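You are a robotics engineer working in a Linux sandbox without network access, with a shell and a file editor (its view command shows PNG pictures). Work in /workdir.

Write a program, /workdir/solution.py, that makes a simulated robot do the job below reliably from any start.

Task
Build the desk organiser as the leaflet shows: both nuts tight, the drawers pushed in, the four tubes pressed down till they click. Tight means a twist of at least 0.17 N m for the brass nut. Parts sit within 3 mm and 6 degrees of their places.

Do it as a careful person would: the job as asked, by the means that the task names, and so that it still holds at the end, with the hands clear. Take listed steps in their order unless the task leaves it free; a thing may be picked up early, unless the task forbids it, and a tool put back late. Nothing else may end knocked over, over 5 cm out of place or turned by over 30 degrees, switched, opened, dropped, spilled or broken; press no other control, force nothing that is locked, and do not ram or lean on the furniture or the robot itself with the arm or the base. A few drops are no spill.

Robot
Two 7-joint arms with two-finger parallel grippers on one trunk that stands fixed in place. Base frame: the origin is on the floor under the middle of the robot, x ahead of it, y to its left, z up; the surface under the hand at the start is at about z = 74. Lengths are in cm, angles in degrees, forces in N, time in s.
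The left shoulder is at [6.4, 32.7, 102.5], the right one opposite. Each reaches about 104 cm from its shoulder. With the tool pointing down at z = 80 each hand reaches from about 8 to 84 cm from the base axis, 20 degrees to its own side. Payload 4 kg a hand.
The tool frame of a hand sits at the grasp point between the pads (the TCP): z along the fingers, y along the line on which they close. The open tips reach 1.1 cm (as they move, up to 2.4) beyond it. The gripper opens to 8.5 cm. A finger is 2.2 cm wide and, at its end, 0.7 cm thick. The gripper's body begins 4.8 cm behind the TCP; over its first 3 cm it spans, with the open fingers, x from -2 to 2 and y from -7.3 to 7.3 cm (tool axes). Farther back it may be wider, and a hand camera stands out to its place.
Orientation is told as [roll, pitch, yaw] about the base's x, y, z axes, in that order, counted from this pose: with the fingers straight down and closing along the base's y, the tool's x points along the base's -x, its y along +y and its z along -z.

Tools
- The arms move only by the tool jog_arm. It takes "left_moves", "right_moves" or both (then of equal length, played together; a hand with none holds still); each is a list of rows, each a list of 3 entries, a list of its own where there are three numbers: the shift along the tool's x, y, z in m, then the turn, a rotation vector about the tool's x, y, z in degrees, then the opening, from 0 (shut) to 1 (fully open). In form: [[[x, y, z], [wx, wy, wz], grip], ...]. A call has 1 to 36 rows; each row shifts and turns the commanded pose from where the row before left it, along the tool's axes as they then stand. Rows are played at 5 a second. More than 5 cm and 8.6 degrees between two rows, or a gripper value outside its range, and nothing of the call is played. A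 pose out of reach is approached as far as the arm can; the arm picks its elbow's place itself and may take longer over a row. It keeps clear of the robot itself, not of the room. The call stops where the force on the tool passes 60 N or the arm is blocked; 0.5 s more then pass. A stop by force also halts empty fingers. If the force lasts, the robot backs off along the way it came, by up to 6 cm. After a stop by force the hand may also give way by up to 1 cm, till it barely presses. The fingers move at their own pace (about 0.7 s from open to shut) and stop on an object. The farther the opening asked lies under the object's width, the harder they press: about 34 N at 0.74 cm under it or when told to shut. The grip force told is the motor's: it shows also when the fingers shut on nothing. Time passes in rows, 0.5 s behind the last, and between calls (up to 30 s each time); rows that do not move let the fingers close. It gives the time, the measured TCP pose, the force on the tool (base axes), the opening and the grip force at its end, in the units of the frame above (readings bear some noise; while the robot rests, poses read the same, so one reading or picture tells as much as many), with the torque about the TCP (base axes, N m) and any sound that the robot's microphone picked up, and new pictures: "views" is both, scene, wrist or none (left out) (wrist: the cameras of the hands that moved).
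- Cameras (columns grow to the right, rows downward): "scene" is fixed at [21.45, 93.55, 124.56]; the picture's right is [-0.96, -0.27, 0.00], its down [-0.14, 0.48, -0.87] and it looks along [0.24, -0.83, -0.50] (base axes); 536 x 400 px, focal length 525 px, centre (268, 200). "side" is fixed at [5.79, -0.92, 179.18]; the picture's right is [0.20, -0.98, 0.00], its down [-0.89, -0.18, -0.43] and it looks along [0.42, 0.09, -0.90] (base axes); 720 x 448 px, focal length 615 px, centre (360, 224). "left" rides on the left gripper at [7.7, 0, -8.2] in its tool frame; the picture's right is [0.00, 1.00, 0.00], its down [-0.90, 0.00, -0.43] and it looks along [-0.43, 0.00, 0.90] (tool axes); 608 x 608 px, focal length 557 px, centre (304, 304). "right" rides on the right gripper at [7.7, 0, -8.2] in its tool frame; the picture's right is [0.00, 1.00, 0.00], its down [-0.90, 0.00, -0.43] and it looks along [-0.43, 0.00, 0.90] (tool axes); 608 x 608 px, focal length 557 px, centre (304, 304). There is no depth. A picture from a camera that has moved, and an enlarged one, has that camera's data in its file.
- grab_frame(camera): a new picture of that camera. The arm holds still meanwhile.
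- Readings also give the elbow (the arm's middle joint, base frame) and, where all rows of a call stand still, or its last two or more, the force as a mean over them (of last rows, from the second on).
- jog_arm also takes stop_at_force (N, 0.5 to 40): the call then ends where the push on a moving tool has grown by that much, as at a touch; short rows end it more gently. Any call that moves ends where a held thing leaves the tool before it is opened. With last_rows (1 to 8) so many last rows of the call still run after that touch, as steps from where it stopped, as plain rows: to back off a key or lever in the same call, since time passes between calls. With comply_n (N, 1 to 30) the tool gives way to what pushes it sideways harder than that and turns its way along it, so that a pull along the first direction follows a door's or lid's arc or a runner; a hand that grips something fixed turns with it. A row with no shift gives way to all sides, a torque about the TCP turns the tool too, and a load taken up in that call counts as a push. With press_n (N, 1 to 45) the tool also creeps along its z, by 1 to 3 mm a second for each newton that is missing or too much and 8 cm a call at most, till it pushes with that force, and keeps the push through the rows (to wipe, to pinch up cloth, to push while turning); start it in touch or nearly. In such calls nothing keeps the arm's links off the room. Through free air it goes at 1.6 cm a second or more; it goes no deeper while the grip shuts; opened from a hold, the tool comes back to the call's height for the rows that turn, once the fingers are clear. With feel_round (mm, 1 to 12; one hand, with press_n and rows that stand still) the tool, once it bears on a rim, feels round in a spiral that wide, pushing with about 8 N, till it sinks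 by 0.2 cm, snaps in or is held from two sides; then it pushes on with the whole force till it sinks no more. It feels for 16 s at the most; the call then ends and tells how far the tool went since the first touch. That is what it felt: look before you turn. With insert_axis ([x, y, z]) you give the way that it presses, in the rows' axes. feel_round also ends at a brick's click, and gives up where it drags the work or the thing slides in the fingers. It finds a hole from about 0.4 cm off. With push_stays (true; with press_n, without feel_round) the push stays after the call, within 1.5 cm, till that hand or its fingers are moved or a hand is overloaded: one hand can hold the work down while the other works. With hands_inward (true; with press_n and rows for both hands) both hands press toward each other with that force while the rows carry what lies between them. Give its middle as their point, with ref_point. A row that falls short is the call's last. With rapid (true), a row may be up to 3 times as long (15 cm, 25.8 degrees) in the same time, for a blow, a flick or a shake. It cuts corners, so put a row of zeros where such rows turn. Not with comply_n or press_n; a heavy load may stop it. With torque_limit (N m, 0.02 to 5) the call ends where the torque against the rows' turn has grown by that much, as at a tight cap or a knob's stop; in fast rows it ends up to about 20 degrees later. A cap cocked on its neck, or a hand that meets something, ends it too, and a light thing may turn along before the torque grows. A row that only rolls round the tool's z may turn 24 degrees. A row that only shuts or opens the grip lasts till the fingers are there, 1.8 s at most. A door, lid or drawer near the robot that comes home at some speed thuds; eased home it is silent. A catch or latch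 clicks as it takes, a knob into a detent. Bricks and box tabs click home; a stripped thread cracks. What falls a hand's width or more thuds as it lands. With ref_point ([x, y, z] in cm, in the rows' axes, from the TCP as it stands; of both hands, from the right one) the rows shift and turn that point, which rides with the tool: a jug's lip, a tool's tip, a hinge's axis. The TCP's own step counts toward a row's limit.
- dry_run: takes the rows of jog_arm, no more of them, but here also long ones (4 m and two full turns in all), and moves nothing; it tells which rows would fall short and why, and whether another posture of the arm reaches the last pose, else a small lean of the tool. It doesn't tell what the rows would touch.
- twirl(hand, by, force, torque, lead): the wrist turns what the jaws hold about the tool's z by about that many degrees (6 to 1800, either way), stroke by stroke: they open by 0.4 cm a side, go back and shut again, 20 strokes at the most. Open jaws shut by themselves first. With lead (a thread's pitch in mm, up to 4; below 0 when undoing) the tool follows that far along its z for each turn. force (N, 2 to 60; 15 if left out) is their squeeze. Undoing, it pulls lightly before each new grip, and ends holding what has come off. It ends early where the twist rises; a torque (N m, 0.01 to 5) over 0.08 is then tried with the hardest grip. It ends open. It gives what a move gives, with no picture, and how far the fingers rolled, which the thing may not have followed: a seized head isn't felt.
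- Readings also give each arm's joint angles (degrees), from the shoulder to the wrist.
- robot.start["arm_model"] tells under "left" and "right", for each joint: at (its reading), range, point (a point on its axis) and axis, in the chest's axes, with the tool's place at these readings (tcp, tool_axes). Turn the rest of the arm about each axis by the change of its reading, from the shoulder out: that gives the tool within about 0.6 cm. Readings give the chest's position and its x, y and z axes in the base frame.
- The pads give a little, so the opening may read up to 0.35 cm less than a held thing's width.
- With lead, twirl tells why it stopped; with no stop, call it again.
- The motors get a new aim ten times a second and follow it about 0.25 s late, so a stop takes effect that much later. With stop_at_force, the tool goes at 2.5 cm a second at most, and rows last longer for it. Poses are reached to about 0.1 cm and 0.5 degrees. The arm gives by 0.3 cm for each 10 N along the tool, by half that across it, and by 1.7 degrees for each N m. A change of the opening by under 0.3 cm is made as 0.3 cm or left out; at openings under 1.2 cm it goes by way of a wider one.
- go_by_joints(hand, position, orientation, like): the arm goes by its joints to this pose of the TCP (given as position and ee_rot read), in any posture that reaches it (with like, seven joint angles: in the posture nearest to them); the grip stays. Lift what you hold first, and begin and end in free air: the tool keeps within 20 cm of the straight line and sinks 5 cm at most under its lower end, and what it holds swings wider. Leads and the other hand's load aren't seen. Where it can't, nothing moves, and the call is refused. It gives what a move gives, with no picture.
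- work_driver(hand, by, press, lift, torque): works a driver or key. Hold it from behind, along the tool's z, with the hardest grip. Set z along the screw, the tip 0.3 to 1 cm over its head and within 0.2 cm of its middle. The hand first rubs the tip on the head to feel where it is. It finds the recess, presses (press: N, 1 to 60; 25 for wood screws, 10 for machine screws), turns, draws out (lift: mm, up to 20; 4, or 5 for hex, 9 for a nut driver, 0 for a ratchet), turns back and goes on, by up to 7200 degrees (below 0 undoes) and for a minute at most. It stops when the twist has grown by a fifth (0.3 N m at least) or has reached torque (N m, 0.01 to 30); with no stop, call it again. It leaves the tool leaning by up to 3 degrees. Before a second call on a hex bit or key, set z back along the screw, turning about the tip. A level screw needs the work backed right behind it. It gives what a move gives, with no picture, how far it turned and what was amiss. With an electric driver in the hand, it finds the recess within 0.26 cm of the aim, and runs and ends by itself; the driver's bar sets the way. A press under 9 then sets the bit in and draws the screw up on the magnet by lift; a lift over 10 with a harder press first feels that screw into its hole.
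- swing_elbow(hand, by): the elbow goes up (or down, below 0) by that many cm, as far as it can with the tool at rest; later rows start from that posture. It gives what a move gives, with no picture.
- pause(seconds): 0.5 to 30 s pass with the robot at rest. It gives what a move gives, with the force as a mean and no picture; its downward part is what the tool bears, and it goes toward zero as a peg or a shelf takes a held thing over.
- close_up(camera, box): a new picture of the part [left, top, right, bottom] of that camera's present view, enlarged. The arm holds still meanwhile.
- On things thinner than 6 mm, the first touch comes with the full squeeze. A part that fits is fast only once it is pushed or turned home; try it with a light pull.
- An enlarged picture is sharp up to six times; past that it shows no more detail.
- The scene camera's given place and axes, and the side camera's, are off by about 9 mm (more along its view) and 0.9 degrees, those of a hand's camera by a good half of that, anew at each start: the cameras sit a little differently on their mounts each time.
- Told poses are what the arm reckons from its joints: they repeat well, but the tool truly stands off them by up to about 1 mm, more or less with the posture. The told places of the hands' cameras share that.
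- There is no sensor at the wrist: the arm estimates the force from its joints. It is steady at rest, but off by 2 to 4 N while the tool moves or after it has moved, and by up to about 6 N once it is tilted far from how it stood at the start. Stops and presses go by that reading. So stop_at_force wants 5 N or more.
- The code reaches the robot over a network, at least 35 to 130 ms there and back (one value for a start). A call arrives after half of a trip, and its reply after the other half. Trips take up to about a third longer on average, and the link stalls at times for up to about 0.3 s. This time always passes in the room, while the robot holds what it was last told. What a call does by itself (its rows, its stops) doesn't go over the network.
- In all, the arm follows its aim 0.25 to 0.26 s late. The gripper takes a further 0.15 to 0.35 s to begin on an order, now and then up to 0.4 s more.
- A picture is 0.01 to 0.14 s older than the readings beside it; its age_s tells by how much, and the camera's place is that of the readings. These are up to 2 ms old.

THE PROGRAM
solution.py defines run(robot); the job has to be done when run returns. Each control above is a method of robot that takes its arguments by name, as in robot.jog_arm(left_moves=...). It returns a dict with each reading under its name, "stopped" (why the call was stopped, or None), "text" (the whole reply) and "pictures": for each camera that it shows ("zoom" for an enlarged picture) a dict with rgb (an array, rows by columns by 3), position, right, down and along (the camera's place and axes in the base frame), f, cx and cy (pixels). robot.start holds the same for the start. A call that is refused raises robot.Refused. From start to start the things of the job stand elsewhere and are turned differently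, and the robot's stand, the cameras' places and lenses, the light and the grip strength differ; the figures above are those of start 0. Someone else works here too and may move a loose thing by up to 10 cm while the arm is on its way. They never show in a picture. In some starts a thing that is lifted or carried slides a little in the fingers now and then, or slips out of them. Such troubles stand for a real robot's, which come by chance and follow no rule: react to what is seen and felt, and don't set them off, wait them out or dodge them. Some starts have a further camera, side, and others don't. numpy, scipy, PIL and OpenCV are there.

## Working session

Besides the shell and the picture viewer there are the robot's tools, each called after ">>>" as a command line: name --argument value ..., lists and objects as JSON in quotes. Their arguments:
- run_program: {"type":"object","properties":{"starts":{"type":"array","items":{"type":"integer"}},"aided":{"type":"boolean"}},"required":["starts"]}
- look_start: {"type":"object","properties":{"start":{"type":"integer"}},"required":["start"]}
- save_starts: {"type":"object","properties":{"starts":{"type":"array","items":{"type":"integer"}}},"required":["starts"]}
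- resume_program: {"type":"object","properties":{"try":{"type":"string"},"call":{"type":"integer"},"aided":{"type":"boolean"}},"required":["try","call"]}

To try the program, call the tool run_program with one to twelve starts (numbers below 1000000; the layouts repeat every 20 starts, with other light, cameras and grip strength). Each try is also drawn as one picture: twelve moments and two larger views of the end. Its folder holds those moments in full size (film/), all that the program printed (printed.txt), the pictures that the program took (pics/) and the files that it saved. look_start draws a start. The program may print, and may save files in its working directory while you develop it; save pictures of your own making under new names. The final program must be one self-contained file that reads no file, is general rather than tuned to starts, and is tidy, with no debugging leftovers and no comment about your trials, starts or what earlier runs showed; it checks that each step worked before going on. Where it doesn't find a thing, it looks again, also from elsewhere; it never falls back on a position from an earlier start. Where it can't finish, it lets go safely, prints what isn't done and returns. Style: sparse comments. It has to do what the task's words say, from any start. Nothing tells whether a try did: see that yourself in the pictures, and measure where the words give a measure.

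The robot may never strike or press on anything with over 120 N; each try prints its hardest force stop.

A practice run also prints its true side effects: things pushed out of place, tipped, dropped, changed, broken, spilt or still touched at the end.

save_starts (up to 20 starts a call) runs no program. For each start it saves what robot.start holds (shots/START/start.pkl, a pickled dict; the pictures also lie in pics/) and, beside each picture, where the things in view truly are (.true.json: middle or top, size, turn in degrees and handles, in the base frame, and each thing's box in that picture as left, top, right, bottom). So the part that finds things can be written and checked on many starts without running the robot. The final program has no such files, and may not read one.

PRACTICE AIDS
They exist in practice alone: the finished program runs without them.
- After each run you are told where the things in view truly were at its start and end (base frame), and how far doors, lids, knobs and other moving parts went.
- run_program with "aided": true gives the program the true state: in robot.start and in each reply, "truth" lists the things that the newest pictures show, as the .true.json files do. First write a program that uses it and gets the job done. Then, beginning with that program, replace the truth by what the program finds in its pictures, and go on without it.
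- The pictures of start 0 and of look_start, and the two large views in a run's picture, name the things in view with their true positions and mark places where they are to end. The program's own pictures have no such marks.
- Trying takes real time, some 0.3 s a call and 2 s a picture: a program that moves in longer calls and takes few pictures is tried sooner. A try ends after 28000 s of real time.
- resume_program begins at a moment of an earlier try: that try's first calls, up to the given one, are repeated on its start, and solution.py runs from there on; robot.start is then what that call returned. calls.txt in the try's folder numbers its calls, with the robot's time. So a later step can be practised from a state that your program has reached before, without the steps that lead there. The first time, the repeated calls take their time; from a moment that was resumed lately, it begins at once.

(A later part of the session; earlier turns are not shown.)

```bash
cd /workdir && ls && ls runs runs/006_start0 && cat runs/006_start0/log.txt | cut -c1-220 | tail -120
```

```text
__pycache__
dev
pics
runs
shots
solution.py
src
start0
tmp
runs:
002_start0
003_start0
004_start0
005_start0
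006_start0

runs/006_start0:
calls.txt
film
film.png
log.txt
pics
printed.txt
solution.py
trace.pkl
v000.png
v001.png
v002.png
v003.png
v004.png
v005.png
v006.png
v007.png
v008.png
v009.png
v010.png
v011.png
v012.png
v013.png
v014.png
v015.png
v016.png
v017.png
v018.png
v019.png
v020.png
v021.png
v022.png
v023.png
v024.png
v025.png
v026.png
v027.png
[161 c66 cpu77]      jog_a l 1  [57.12 37.7  79.14] [ -0.1 -15.   -5.3] F [-0.6  0.5 -1. ] w 0.61 32.2 q  
[162 c67 cpu77]      jog_a l 3  [57.1  37.7  80.68] [ -0.1 -15.   -5.3] F [-0.3 -0.5 -1.5] w 0.61 33.1 q  
[162 c67 cpu77]  PLACE left tool [56.07  0.91 79.12] yaw -0 tilt 15 pt [0.  0.  2.4] w 0.6 cost 0.50
[166 c69 cpu77]      jog_a l 16  [56.05  0.78 81.02] [ -0.2 -15.2   0. ] F [ 0.   1.1 -1.8] w 0.61 32.5 q [ 14  54 -44  87  60  52 101] 
[166 c70 cpu77]   look 15 left [56.05  0.78 81.02] y180.0 t164.7
[166 c70 cpu77]   FIT 20 held wall [15] [56.49  0.75 77.17] y179.9 t0.6 q0.90 s0.94 c0.92 n119 d[-0.03  0.01 -0.   -0.24  0.28  0.02]
[166 c70 cpu77]      in tool [-0.01 -0.02  1.51] [-0.24 -0.31  0.04]
[166 c70 cpu77]   FIT 21 fit floor [15] [56.51 10.98 73.93] y0.0 t0.1 q0.78 s0.81 c0.97 n124 d[ 0.02  0.07  0.05  0.01 -0.12  0.07]
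[167 c71 cpu77]      jog_a l 1  [56.11  0.92 81.08] [ -0.3 -14.7   0. ] F [-0.3  0.8 -1.8] w 0.61 32.2 q  
[168 c72 cpu77]      jog_a l 3  [56.12  1.   80.28] [ -0.3 -14.7   0. ] F [-0.1 -0.2 -0.6] w 0.61 32.4 q  
[170 c73 cpu77]    ! jog_a l 8 {'stop_at_force': 8} [56.14  0.98 79.8 ] [ -0.3 -14.8   0.1] F [-0.1 -0.2  0.3] w 0.61 32.4 q  ["stopped in row 6 (left hand): the force on the tool changed by as much as was asked; the com
[171 c74 cpu77]      jog_a l 1  [56.14  0.98 79.8 ] [ -0.3 -14.8   0.1] F [ 0.1 -0.3  0.3] w 2.41 0.1 q  
[172 c75 cpu77]      jog_a l 2  [54.45  1.03 86.13] [ -0.3 -14.9   0.1] F [-0.6  0.2 -0.7] w 2.41 0.0 q  
[172 c76 cpu77]   look 16 left [54.45  1.03 86.13] y-179.9 t165.1
[172 c76 cpu77]   FIT 22 fit floor [16] [56.48 10.98 73.94] y0.1 t0.0 q0.89 s0.90 c0.95 n198 d[-0.03  0.    0.01  0.04  0.14  0.02]
[172 c76 cpu78]   FIT 23 fit wall [16] [56.53  0.98 75.26] y0.1 t0.3 q0.96 s0.97 c0.95 n272 d[ 0.03 -0.    0.02  0.25  0.01  0.01]
[172 c76 cpu78]  depth 0.7110212907618916
[172 c76 cpu78] === JOB middle wall
[172 c76 cpu78]  PICK wall left tool [57.89 42.25 79.25] yaw -5 tilt 0 pt [0.  0.  2.4] w 0.6 cost 0.00
[176 c78 cpu78]      jog_a l 13  [57.81 42.3  85.76] [ 0.3 -0.1 -5.2] F [-1.3  0.1 -1.7] w 2.41 0.0 q [-39  53 -56  84  46  68 161] 
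[176 c79 cpu78]   look 17 left [57.81 42.3  85.76] y174.8 t179.7
[176 c79 cpu78]   FIT 24 fit wall [17] [57.93 42.2  75.25] y-5.4 t0.1 q0.95 s0.97 c0.92 n178 d[ 0.05 -0.07 -0.01 -0.16 -0.15  0.02]
[177 c80 cpu78]      jog_a l 1  [57.85 42.16 82.27] [ 0.3 -0.1 -5.2] F [ 0.9 -1.6 -1.4] w 2.41 0.1 q  
[177 c81 cpu78]   look 18 left [57.85 42.16 82.27] y174.8 t179.7
[177 c81 cpu78]   FIT 25 fit wall [17, 18] [57.93 42.18 75.25] y-5.4 t0.1 q0.95 s0.96 c0.90 n385 d[ 0.   -0.01 -0.   -0.13 -0.01  0.01]
[178 c82 cpu78]      jog_a l 1  [57.83 42.23 81.87] [ 0.  -0.2 -5.1] F [ 0.5  0.3 -1.2] w 2.41 0.0 q  
[180 c83 cpu78]    ! jog_a l 6 {'stop_at_force': 8} [57.83 42.19 79.25] [-0.1 -0.2 -5.2] F [ 1.5  0.7 -0.2] w 2.41 0.1 q  
[182 c84 cpu78]      jog_a l 1  [57.82 42.19 79.25] [-0.1 -0.3 -5.1] F [ 1.6  0.7 -0.3] w 0.61 33.0 q  
[183 c85 cpu78]      jog_a l 3  [57.89 42.22 80.79] [-0.1 -0.3 -5.1] F [ 0.4 -0.6 -2. ] w 0.61 32.7 q  
[183 c85 cpu78]  PLACE left tool [56.49 10.98 79.23] yaw 0 tilt 0 pt [0.  0.  2.4] w 0.6 cost 0.00
[186 c87 cpu78]      jog_a l 12  [56.44 10.98 81.28] [ 0.1 -0.5 -0.1] F [-0.9 -0.8 -1.6] w 0.61 32.4 q [ -2  57 -50  81  46  63 124] 
[186 c88 cpu78]   look 19 left [56.44 10.98 81.28] y179.9 t179.4
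[186 c88 cpu78]   FIT 26 held wall [19] [56.59 10.95 77.3 ] y-0.3 t0.4 q0.93 s0.96 c0.92 n119 d[ 0.03 -0.04  0.02  0.06 -0.17 -0.16]
[186 c88 cpu78]      in tool [-0.12 -0.04  1.58] [-0.06  0.15  0.16]
[186 c88 cpu78]   FIT 27 fit floor [19] [56.5  10.99 73.94] y0.0 t0.0 q0.96 s0.99 c0.96 n142 d[ 0.02  0.01 -0.   -0.07 -0.   -0.04]
[187 c89 cpu78]      jog_a l 1  [56.4  11.13 81.28] [0.  0.  0.5] F [-0.1 -0.8 -2.1] w 0.61 32.4 q  
[188 c90 cpu78]      jog_a l 3  [56.35 11.   80.38] [-0.1 -0.4  0. ] F [ 0.4  0.3 -1.2] w 0.61 32.5 q  
[189 c91 cpu78]      jog_a l 3  [56.44 10.97 80.4 ] [-0.3  0.   0. ] F [ 0.4 -0.9 -1.3] w 0.61 32.4 q  
[191 c92 cpu78]      jog_a l 3  [56.32 11.01 80.42] [ 0.3 -0.2  0.2] F [ 0.7 -0.4 -0.7] w 0.61 32.0 q  
[193 c93 cpu78]    ! jog_a l 8 {'stop_at_force': 8} [56.34 11.02 79.27] [ 0.3 -0.3  0.1] F [0.4 0.2 5. ] w 0.61 32.2 q  
[194 c94 cpu78]      jog_a l 1  [56.33 11.02 79.27] [ 0.3 -0.3  0.1] F [ 1.4 -0.1 -0.6] w 2.41 0.1 q  
[196 c95 cpu78]      jog_a l 2  [56.34 11.1  85.5 ] [ 0.2 -0.3  0.2] F [ 0.9  0.1 -0.9] w 2.41 0.1 q  
[196 c96 cpu79]   look 20 left [56.34 11.1  85.5 ] y-179.9 t179.6
[196 c96 cpu79]   FIT 28 fit floor [20] [56.47 10.97 73.93] y0.0 t0.1 q0.98 s1.00 c0.96 n224 d[-0.03 -0.02 -0.01  0.08  0.06  0.02]
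[196 c96 cpu79]   FIT 29 fit wall [20] [56.44 10.96 75.24] y0.1 t0.3 q0.95 s0.97 c0.95 n178 d[-0.03 -0.01  0.02 -0.33  0.01  0.04]
[196 c96 cpu79]  depth 0.05307806863233111
[196 c96 cpu79] === JOB left wall
[196 c96 cpu79]  PICK wall left tool [57.88 46.77 79.22] yaw -5 tilt 15 pt [0.  0.  2.4] w 0.6 cost 0.26
[199 c98 cpu79]      jog_a l 11  [56.08 46.91 85.67] [  0.1 -14.9  -5.2] F [ 0.5  0.2 -1.2] w 2.41 0.0 q [-54  47 -58 102  53  45 159] 
[199 c99 cpu79]   look 21 left [56.08 46.91 85.67] y174.8 t165.0
[199 c99 cpu79]   FIT 30 fit wall [21] [58.4  46.67 75.26] y-5.4 t0.2 q0.94 s0.95 c0.95 n219 d[ 0.13 -0.06 -0.03  0.02 -0.24  0.04]
[200 c100 cpu79]      jog_a l 1  [57.03 46.75 82.19] [  0.2 -15.2  -5.3] F [-0.3 -1.3 -1.5] w 2.41 0.1 q  
[200 c101 cpu79]   look 22 left [57.03 46.75 82.19] y174.7 t164.8
[200 c101 cpu79]   FIT 31 fit wall [21, 22] [58.39 46.65 75.27] y-5.4 t0.1 q0.93 s0.94 c0.95 n424 d[-0.01 -0.02  0.01 -0.16  0.03 -0.  ]
[201 c102 cpu79]      jog_a l 1  [57.24 46.75 81.88] [  0.2 -15.2  -5.2] F [-0.5 -1.4 -1.9] w 2.41 0.1 q  
[203 c103 cpu79]    ! jog_a l 6 {'stop_at_force': 8} [57.87 46.75 79.32] [  0.2 -15.2  -5.3] F [ 0.9 -0.3  0.3] w 2.41 0.1 q  
[204 c104 cpu79]      jog_a l 1  [57.87 46.75 79.32] [  0.2 -15.2  -5.2] F [ 0.9 -0.1  0.3] w 0.61 32.4 q  
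[206 c105 cpu79]      jog_a l 3  [57.87 46.71 80.91] [  0.2 -15.2  -5.2] F [ 0.  -0.2 -1.2] w 0.61 32.2 q  
[206 c105 cpu79]  PLACE left tool [56.06 20.96 79.17] yaw 0 tilt 15 pt [0.  0.  2.4] w 0.6 cost 0.50
[208 c107 cpu79]      jog_a l 11  [55.91 20.98 81.35] [  0.3 -15.2   0. ] F [ 1.5 -0.6 -0.1] w 0.61 32.5 q [-12  45 -43 106  62  39 111] 
[208 c108 cpu80]   look 23 left [55.91 20.98 81.35] y-180.0 t164.7
[208 c108 cpu80]   FIT 32 held wall [23] [56.44 21.01 77.29] y0.3 t0.6 q0.92 s0.95 c0.91 n119 d[-0.01  0.01 -0.01  0.42  0.18  0.23]
[208 c108 cpu80]      in tool [-0.07 -0.01  1.74] [-0.47  0.31 -0.11]
[208 c108 cpu80]   FIT 33 fit floor [23] [56.53 10.98 73.94] y0.1 t0.0 q0.77 s0.80 c0.97 n119 d[ 0.05  0.01  0.01 -0.04 -0.08  0.11]
[210 c109 cpu80]      jog_a l 1  [55.91 21.01 81.34] [ -0.3 -15.4   0.1] F [ 1.6 -0.4 -0.8] w 0.61 32.3 q  
[211 c110 cpu80]      jog_a l 3  [56.   20.98 80.5 ] [ -0.4 -15.3   0.1] F [ 0.4 -0.5 -1.5] w 0.61 33.2 q  
[213 c111 cpu80]    ! jog_a l 8 {'stop_at_force': 8} [55.99 20.97 79.31] [ -0.2 -15.3   0.1] F [-1.4  0.4  5.7] w 0.61 32.5 q  
[215 c112 cpu80]      jog_a l 1  [55.97 20.97 79.3 ] [ -0.3 -15.3   0.1] F [-0.2 -0.6 -0.8] w 2.41 0.0 q  
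[216 c113 cpu80]      jog_a l 2  [54.19 21.05 85.26] [ -0.3 -15.4   0.1] F [ 0.5 -1.1 -0.8] w 2.41 0.0 q  
[216 c114 cpu80]   look 24 left [54.19 21.05 85.26] y-179.9 t164.6
[216 c114 cpu80]   FIT 34 fit floor [24] [56.5  10.98 73.93] y0.1 t0.1 q0.86 s0.88 c0.97 n147 d[-0.02  0.01 -0.01  0.02  0.12 -0.02]
[216 c114 cpu80]   FIT 35 fit wall [24] [56.47 20.97 75.24] y0.0 t0.1 q0.93 s0.94 c0.94 n213 d[-0.01 -0.01  0.01  0.07 -0.09 -0.08]
[216 c114 cpu80]  depth 0.009121826981868253
[216 c114 cpu80] === JOB deck
[216 c114 cpu80]  PICK deck left tool [39.98 10.93 81.21] yaw -0 tilt 0 pt [0.  0.  5.6] w 0.6 cost 0.00
[217 c115 cpu80]      jog_a l 1  [54.21 21.03 85.25] [ -0.3 -15.3   0.1] F [ 0.3 -1.3 -0.6] w 2.99 0.1 q  
[219 c117 cpu80]      jog_a l 7  [39.99 10.93 87.76] [0. 0. 0.] F [ 2.   0.2 -1.9] w 2.99 0.1 q  
[219 c118 cpu80]   look 25 left [39.99 10.93 87.76] y-180.0 t179.9
[219 c118 cpu80]   FIT 36 fit deck [25] [39.97 10.96 73.97] y0.0 t0.1 q0.93 s0.94 c0.98 n521 d[-0.01  0.04  0.05  0.01  0.11  0.09]
[220 c119 cpu80]      jog_a l 1  [39.93 10.97 84.25] [0.  0.  0.1] F [-0.5  1.2 -1.4] w 2.99 0.1 q  
[220 c120 cpu80]   look 26 left [39.93 10.97 84.25] y-179.9 t180.0
[220 c120 cpu81]   FIT 37 fit deck [25, 26] [39.97 10.97 73.98] y0.0 t0.1 q0.93 s0.93 c0.98 n949 d[ 0.    0.    0.01 -0.01 -0.05  0.01]
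[222 c121 cpu81]      jog_a l 1  [39.99 10.98 83.88] [0. 0. 0.] F [ 1.   0.8 -1.9] w 2.99 0.0 q  
[224 c122 cpu81]    ! jog_a l 6 {'stop_at_force': 8} [39.98 10.96 81.26] [0. 0. 0.] F [ 0.1  0.2 -0.4] w 2.99 0.1 q  
[225 c123 cpu81]      jog_a l 1  [39.97 10.95 81.26] [0. 0. 0.] F [-0.3  0.4 -0.4] w 0.61 32.3 q  
[226 c124 cpu81]      jog_a l 3  [40.01 10.95 82.82] [0.  0.  0.1] F [ 0.9  0.8 -2.8] w 0.61 32.3 q  
[226 c124 cpu81]  PLACE left tool [56.53 10.97 86.71] yaw 0 tilt 0 pt [0.  0.  5.6] w 0.6 cost 0.00
[229 c126 cpu81]      jog_a l 10  [60.6  10.97 92.7 ] [0.  0.  0.1] F [ 0.9 -0.7 -2.7] w 0.61 33.0 q [  0  53 -52  63  40  81 134] 
[229 c127 cpu81]   look 27 left [60.6  10.97 92.7 ] y-180.0 t179.9
[229 c127 cpu81]   FIT 38 held deck [27] [60.61 10.94 85.42] y0.1 t0.0 q0.98 s0.99 c0.96 n338 d[ 0.   -0.02 -0.    0.07  0.01  0.04]
[229 c127 cpu81]      in tool [-0.01 -0.03  1.68] [-0.07  0.07 -0.03]
[229 c127 cpu81]   FIT 39 fit floor [27] [56.5  10.98 73.93] y0.1 t0.1 q0.00 s0.00 c0.97 n1 d[0. 0. 0. 0. 0. 0.]
[229 c127 cpu81] PRINT deck: the organiser is not where it was
[229 c127 cpu81] Traceback (most recent call last):
  File "solution.py", line 1689, in run
    try: (DEV if 'DEV' in globals() else _run)(Spy(robot))
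         ~~~~~~~~~~~~~~~~~~~~~~~~~~~~~~~~~~~~~^^^^^^^^^^^^
  File "solution.py", line 1604, in run
    Builder(robot).build()
    ~~~~~~~~~~~~~~~~~~~~^^
  File "solution.py", line 1370, in build
    self.install(job)
    ~~~~~~~~~~~~^^^^^
  File "solution.py", line 1656, in f
    r = g(self, *a, **k)
  File "solution.py", line 1376, in install
    self.build_in(hand, place, job)
    ~~~~~~~~~~~~~^^^^^^^^^^^^^^^^^^
  File "solution.py", line 1656, in f
    r = g(self, *a, **k)
  File "solution.py", line 1553, in build_in
    goal = self.aim(hand, job, place, vec(4, 0, 6) if job.kind == "deck" else (entry + 1.2) * Z)
  File "solution.py", line 1546, in aim
    self.fix_base(view, self.carried(hand))
    ~~~~~~~~~~~~~^^^^^^^^^^^^^^^^^^^^^^^^^^
  File "solution.py", line 1347, in fix_base
    raise Lost("the organiser is not where it was")
<run_path>.Lost: the organiser is not where it was

[229 c127 cpu81] END
```

```bash
cd /workdir && wc src/*.py && cat src/a_math.py src/b_arm.py src/c_hand.py
```

```text
  118   371  3032 src/a_math.py
   83   522  3897 src/b_arm.py
  172   902  7901 src/c_hand.py
  225  1524 12052 src/d_parts.py
  292  1954 15882 src/e_vision.py
  154   995  7827 src/f_world.py
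  159  1148  8520 src/g_grasps.py
  401  2009 19514 src/h_builder.py
 1604  9425 78625 total
"""Builds the desk organiser from its leaflet with two arms and their hand cameras."""
import functools
import itertools

import cv2
import numpy as np
from scipy.optimize import least_squares
from scipy.spatial.transform import Rotation

X, Y, Z = np.eye(3)
DOWN = np.diag([-1.0, 1.0, -1.0])


class Trouble(Exception):
    """A step did not work."""


def vec(*values):
    return np.array(values, float)


def norm(v):
    return float(np.linalg.norm(v))


def unit(v):
    return v / (np.linalg.norm(v, axis=-1, keepdims=True) + 1e-12)


def turn(axis, degrees=1.0):
    return cv2.Rodrigues(np.radians(degrees) * np.asarray(axis, float))[0]


def turn_of(R):
    return Rotation.from_matrix(R).as_rotvec(degrees=True)


def wrap(degrees, period=360.0):
    return (degrees + period / 2) % period - period / 2


def heading(v):
    return float(np.degrees(np.arctan2(v[1], v[0])))


def angle(a, b):
    return float(np.degrees(np.arccos(np.clip(unit(a) @ unit(b), -1, 1))))


class Pose:
    """A rigid frame: place p (cm) and axes R."""

    def __init__(self, p=(0, 0, 0), R=None):
        self.p = np.array(p, float)
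        self.R = np.eye(3) if R is None else np.array(R, float)

    def __matmul__(self, other):
        if isinstance(other, Pose):
            return Pose(self.R @ other.p + self.p, self.R @ other.R)
        return np.asarray(other, float) @ self.R.T + self.p

    @property
    def inv(self):
        return Pose(-self.R.T @ self.p, self.R.T)

    @property
    def yaw(self):
        return heading(self.R[:, 0])

    @property
    def tilt(self):
        return angle(self.R[:, 2], Z)

    def shifted(self, by):
        return Pose(self.p + by, self.R)

    def up(self, by):
        return self.shifted(by * Z)

    def at_height(self, z):
        return self.up(z - self.p[2])

    def along(self, by):
        return self.shifted(by * self.R[:, 2])

    def nudged(self, d):
        """Shifted (cm) and turned (degrees) along its own axes."""
        return self @ Pose(d[:3], turn(d[3:]))

    def offset(self, other):
        d = self.inv @ other
        return np.r_[d.p, turn_of(d.R)]

    def gap(self, other):
        d = self.offset(other)
        return norm(d[:3]), norm(d[3:])


def flat(x, y, z, yaw=0.0):
    return Pose((x, y, z), turn(Z, yaw))


def tool_pose(p, yaw=0.0, pitch=0.0):
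    return Pose(p, turn(Z, yaw) @ turn(Y, pitch) @ DOWN)


def between(a, b, laps=0, step=4.5, degrees=8.0):
    """Even steps from a to b; laps adds whole turns about the vertical."""
    quat = Rotation.from_matrix(b.R @ a.R.T).as_quat()
    spin = wrap(2 * np.degrees(np.arctan2(quat[2], quat[3]))) + 360 * laps
    lean = turn_of(turn(Z, -spin) @ b.R @ a.R.T)
    n = int(np.ceil(max(norm(b.p - a.p) / step, np.hypot(spin, norm(lean)) / degrees, 1e-6)))
    return [Pose(a.p + t * (b.p - a.p), turn(Z, t * spin) @ turn(lean, t) @ a.R)
            for t in np.arange(1, n + 1) / n]


def through(poses, **limits):
    return [p for a, b in zip(poses, poses[1:]) for p in between(a, b, **limits)]


ELBOW_FLOOR, WRIST = 100.0, 31.0


class Arm:
    """Kinematics of one arm, from the model that the robot gives."""

    def __init__(self, model, chest):
        self.zero = np.array(model["at"], float)
        self.low, self.high = np.array(model["range"], float).T
        self.points = chest @ np.array(model["point"], float)
        self.axes = unit(np.array(model["axis"], float) @ chest.R.T)
        self.tool = chest @ Pose(model["tcp"], Rotation.from_matrix(np.array(model["tool_axes"]).T).as_matrix())
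        self.shoulder = self.points[1]

    def stretch(self, tool):
        """From the shoulder to the wrist."""
        return tool.along(-WRIST).p - self.shoulder

    def forward(self, q):
        R, t = np.eye(3), np.zeros(3)
        points, axes = np.empty((7, 3)), np.empty((7, 3))
        for i, (point, axis, d) in enumerate(zip(self.points, self.axes, q - self.zero)):
            points[i], axes[i] = R @ point + t, R @ axis
            R = R @ turn(axis, d)
            t = points[i] - R @ point
        return Pose(R @ self.tool.p + t, R @ self.tool.R), points, axes

    def margin(self, q):
        room = np.minimum(q - self.low, self.high - q)
        return float(min(room.min(), room[3] if q[3] > 70 else room[3] - 14))

    def solve(self, q, goal, rounds=8, relax=2.0):
        """Joint angles near q that reach the goal, drifting off the limits; None if there are none."""
        q = np.array(q, float)
        for k in range(rounds):
            pose, points, axes = self.forward(q)
            error = np.r_[(goal.p - pose.p) / 30, cv2.Rodrigues(goal.R @ pose.R.T)[0].ravel()]
            size = norm(error)
            if size < 2e-3 and k:
                return q
            J = np.vstack([np.cross(axes, pose.p - points).T / 30, axes.T])
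            push = (np.exp((self.low - q) / 15) - np.exp((q - self.high) / 15)) * 4
            push[1] -= np.sign(q[1]) * np.clip((abs(q[1]) - 55) / 60, 0, 1)
            push = np.radians(np.clip(push, -1, 1) * relax) * (k < rounds - 4 and (k == 0 or size > 0.02))
            free = np.ones(7)
            for _ in range(3):
                A = J * free
                inverse = A.T @ np.linalg.inv(A @ A.T + 1e-4 * np.eye(6))
                dq = np.degrees(push * free + inverse @ (error * min(1, 0.5 / (size + 1e-9)) - A @ push))
                stuck = ((q <= self.low) & (dq < 0)) | ((q >= self.high) & (dq > 0))
                if not stuck.any():
                    break
                free[stuck] = 0
            q = np.clip(q + dq * min(1, 30 / (abs(dq).max() + 1e-9)), self.low, self.high)
        return None

    def follow(self, q, poses):
        """The end posture and the least room to a joint limit along the poses; room is negative if they can't be followed."""
        room = 90.0
        for pose in poses:
            nxt = self.solve(q, pose)
            if nxt is None or abs(nxt - q).max() > 35 or self.forward(nxt)[1][3][2] < ELBOW_FLOOR:
                return q, -1.0
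            q = nxt
            room = min(room, self.margin(q))
        return q, room

    def postures(self, goal):
        """Different joint solutions for a pose, with the elbow up."""
        bearing = np.sign(self.axes[0][2]) * heading(self.stretch(goal))
        found = []
        for swing, flip, wrist, roll in itertools.product((0, -55, 55), (1, -1), (1, -1), (-90, 90)):
            q = vec(bearing - swing * 0.6, 35, swing, 85, -swing * 0.4, 75, roll)
            if flip < 0:
                q[:3] = q[0] + 180, -q[1], q[2] + 180
            if wrist < 0:
                q[4:6] = q[4] + 180, -q[5]
            q = self.solve(np.clip(wrap(q), self.low + 3, self.high - 3), goal, rounds=30, relax=4.0)
            if q is not None and all(abs(q - other).max() > 20 for other in found):
                found.append(q)
        return [q for q in found if self.forward(q)[1][3][2] > ELBOW_FLOOR + 8]


FULL_OPENING = 8.5
CAMERA = Pose((7.7, 0, -8.2), turn(Y, -25.4) @ turn(Z, 90))


def view_pose(target, distance, yaw=0.0, pitch=0.0):
    """The tool pose from which the hand's camera looks at the target."""
    R = tool_pose((0, 0, 0), yaw, pitch).R
    return Pose(target - R @ (distance * CAMERA.R[:, 2] + CAMERA.p), R)


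class Hand:
    """One arm with its gripper and camera; keeps the commanded pose, since the rows are steps from it."""

    def __init__(self, robot, side):
        self.robot, self.side = robot, side
        self.sign = 1 if side == "left" else -1
        start = robot.start
        self.arm = Arm(start["arm_model"][side], Pose(start["chest position"], np.array(start["chest axes"]).T))
        self.read(start)
        self.aim = self.pose
        self.opening = self.width if self.finger_force < 3 else 0.0
        self.mount, self.white = CAMERA, None
        self.load, self.held, self.grasp = None, None, None

    def read(self, reply):
        def get(key):
            return np.array(reply[f"{self.side}_{key}"], float)

        self.reply = reply
        self.pose = Pose(get("position"), Rotation.from_euler("xyz", get("ee_rot"), degrees=True).as_matrix() @ DOWN)
        self.q, self.force = get("joint angles"), get("force")
        self.width, self.finger_force = float(get("width")), float(get("finger_force"))
        return reply

    def look(self):
        picture = self.robot.grab_frame(camera=self.side)["pictures"][self.side]
        return View(picture, self.pose.p, self.mount, self.width, self.white)

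    def call(self, control, **arguments):
        """A control that moves the hand by itself."""
        reply = self.read(getattr(self.robot, control)(hand=self.side, **arguments))
        self.aim = self.pose
        return reply

    def rows(self, poses):
        grip = float(np.clip(self.opening / FULL_OPENING, 0, 1))
        steps = [a.offset(b) for a, b in zip([self.aim] + poses, poses)]
        return [[(d[:3] / 100).tolist(), d[3:].tolist(), grip] for d in steps]

    def play(self, poses, **options):
        """Plays the poses as rows; tells whether they ran without a stop."""
        for i in range(0, len(poses), 36):
            part = poses[i:i + 36]
            reply = self.read(self.robot.jog_arm(**{self.side + "_moves": self.rows(part)}, **options))
            shift, twist = self.pose.gap(part[-1])
            astray = reply["stopped"] or shift > 1.0 or twist > 3.0 or "press_n" in options or "comply_n" in options
            self.aim = self.pose if astray else part[-1]
            if reply["stopped"] or (shift > 1.0 and i + 36 < len(poses)):
                return False
        return True

    def move(self, *goals, step=4.5, **options):
        return self.play(through([self.aim, *goals], step=step), **options)

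    def settle(self, goal, shift=0.06, twist=0.3):
        """In free air: corrects what is left between the measured pose and the goal."""
        for _ in range(3):
            d = self.pose.gap(goal)
            if d[0] < shift and d[1] < twist:
                break
            self.aim = self.pose
            self.play(between(self.aim, goal.up(0.4).nudged([0, 0, 0, 0, 0, 1.2])) + [goal, goal])
        d = self.pose.gap(goal)
        self.aim = goal if d[0] < 0.2 and d[1] < 0.7 else self.pose

    def set_opening(self, opening):
        if abs(opening - self.opening) > 0.05:
            self.opening = opening
            self.play([self.aim])

    def strain(self, tool):
        """How awkward a tool pose is for this arm; infinite where it is out of reach."""
        stretch, tilt = norm(self.arm.stretch(tool)), angle(tool.R[:, 2], -Z)
        if not 27 < stretch < 72.6 or tilt > 63:
            return np.inf
        return ((tilt / 30) ** 2 + 0.45 * (1 + tool.R[0, 0]) + (max(stretch - 67, 0) / 4) ** 2
                + (max(36 - stretch, 0) / 6) ** 2 + 0.01 * max(-self.sign * tool.p[1], 0))

    def within_reach(self, tool, pivot):
        """The pose, leaned about the pivot till the arm reaches it."""
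        for _ in range(12):
            stretch = self.arm.stretch(tool)
            if norm(stretch) < 69:
                break
            R = turn(unit(np.cross(stretch, Z)), 4)
            tool = Pose(pivot + R @ (tool.p - pivot), R @ tool.R)
        return tool

    def reaches(self, poses):
        few = poses[::-1][::len(poses) // 34 + 1][::-1]
        try:
            return "fall short" not in self.robot.dry_run(**{self.side + "_moves": self.rows(few)})["text"]
        except self.robot.Refused:
            return True

    @staticmethod
    def routes(start, goal, safe):
        lift, over = (p.at_height(max(p.p[2], safe)) for p in (start, goal))
        for laps in (0, 1, -1):
            across = between(lift, over, laps)
            if laps == 0 or len(across) <= 42:
                yield between(start, lift) + across + between(over, goal)

    def station(self, R):
        """A pose in free air on the arm's own side."""
        return Pose(vec(40, 26 * self.sign, 108) + 12 * R[:, 2] * (1, 1, 0), R)

    def postures_for(self, goal, then, safe):
        """Postures at the station from which the goal and the poses after it can be reached, best first."""
        station = self.station(goal.R)
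        path = through([station, goal.at_height(max(goal.p[2], safe)), goal, *then], step=7, degrees=12)
        outward = self.sign * unit(np.cross(Z, self.arm.stretch(station)))
        scored = []
        for q in self.arm.postures(station):
            swing = outward @ (self.arm.forward(q)[1][3] - self.arm.shoulder)
            room = min(self.arm.follow(q, path)[1], self.arm.margin(q)) if swing > -5 else -1
            if room >= 0:
                scored.append((min(room, 30) - 0.4 * abs(swing - 12) - 0.02 * abs(q - self.q).max(), room, q))
        return [s[1:] for s in sorted(scored, key=lambda s: -s[0])]

    def can_go(self, goal, then, safe):
        later = through([goal, *then], step=7, degrees=12)
        return (any(self.arm.follow(self.q, route + later)[1] >= 0 for route in self.routes(self.aim, goal, safe))
                or bool(self.postures_for(goal, then, safe)))

    def go(self, goal, then=(), safe=100.0):
        """Travels to the goal over the work, in a posture that also reaches the poses after it."""
        later = through([goal, *then], step=7, degrees=12)

        def direct(need):
            for route in self.routes(self.aim, goal, safe):
                if self.arm.follow(self.q, route + later)[1] >= need and self.reaches(route + later):
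                    return route

        route, postures = direct(5), None
        for need in (5, 0):
            if not route and not need:
                route = direct(0)
            if not route and postures is None:
                postures = self.postures_for(goal, then, safe)
            for room, q in postures[:3] if not route else ():
                if room >= need and self.change_posture(self.station(goal.R), q):
                    route = direct(0)
                    if route:
                        break
        if not route:
            raise Trouble(f"the {self.side} hand does not reach {np.round(goal.p)}")
        if not self.play(route + [goal]) or self.pose.gap(goal)[0] > 1.0 or self.pose.gap(goal)[1] > 3.0:
            raise Trouble(f"the {self.side} hand was stopped on its way")

    def change_posture(self, goal, q):
        lift = self.aim.at_height(max(self.aim.p[2], 100.0))
        if not self.move(lift, self.station(lift.R)):
            raise Trouble(f"the {self.side} hand was stopped on its way")
        rpy = Rotation.from_matrix(goal.R @ DOWN).as_euler("xyz", degrees=True)
        try:
            self.call("go_by_joints", position=goal.p.tolist(), orientation=rpy.tolist(), like=q.tolist())
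        except self.robot.Refused:
            return False
        return self.pose.gap(goal)[0] < 2
```

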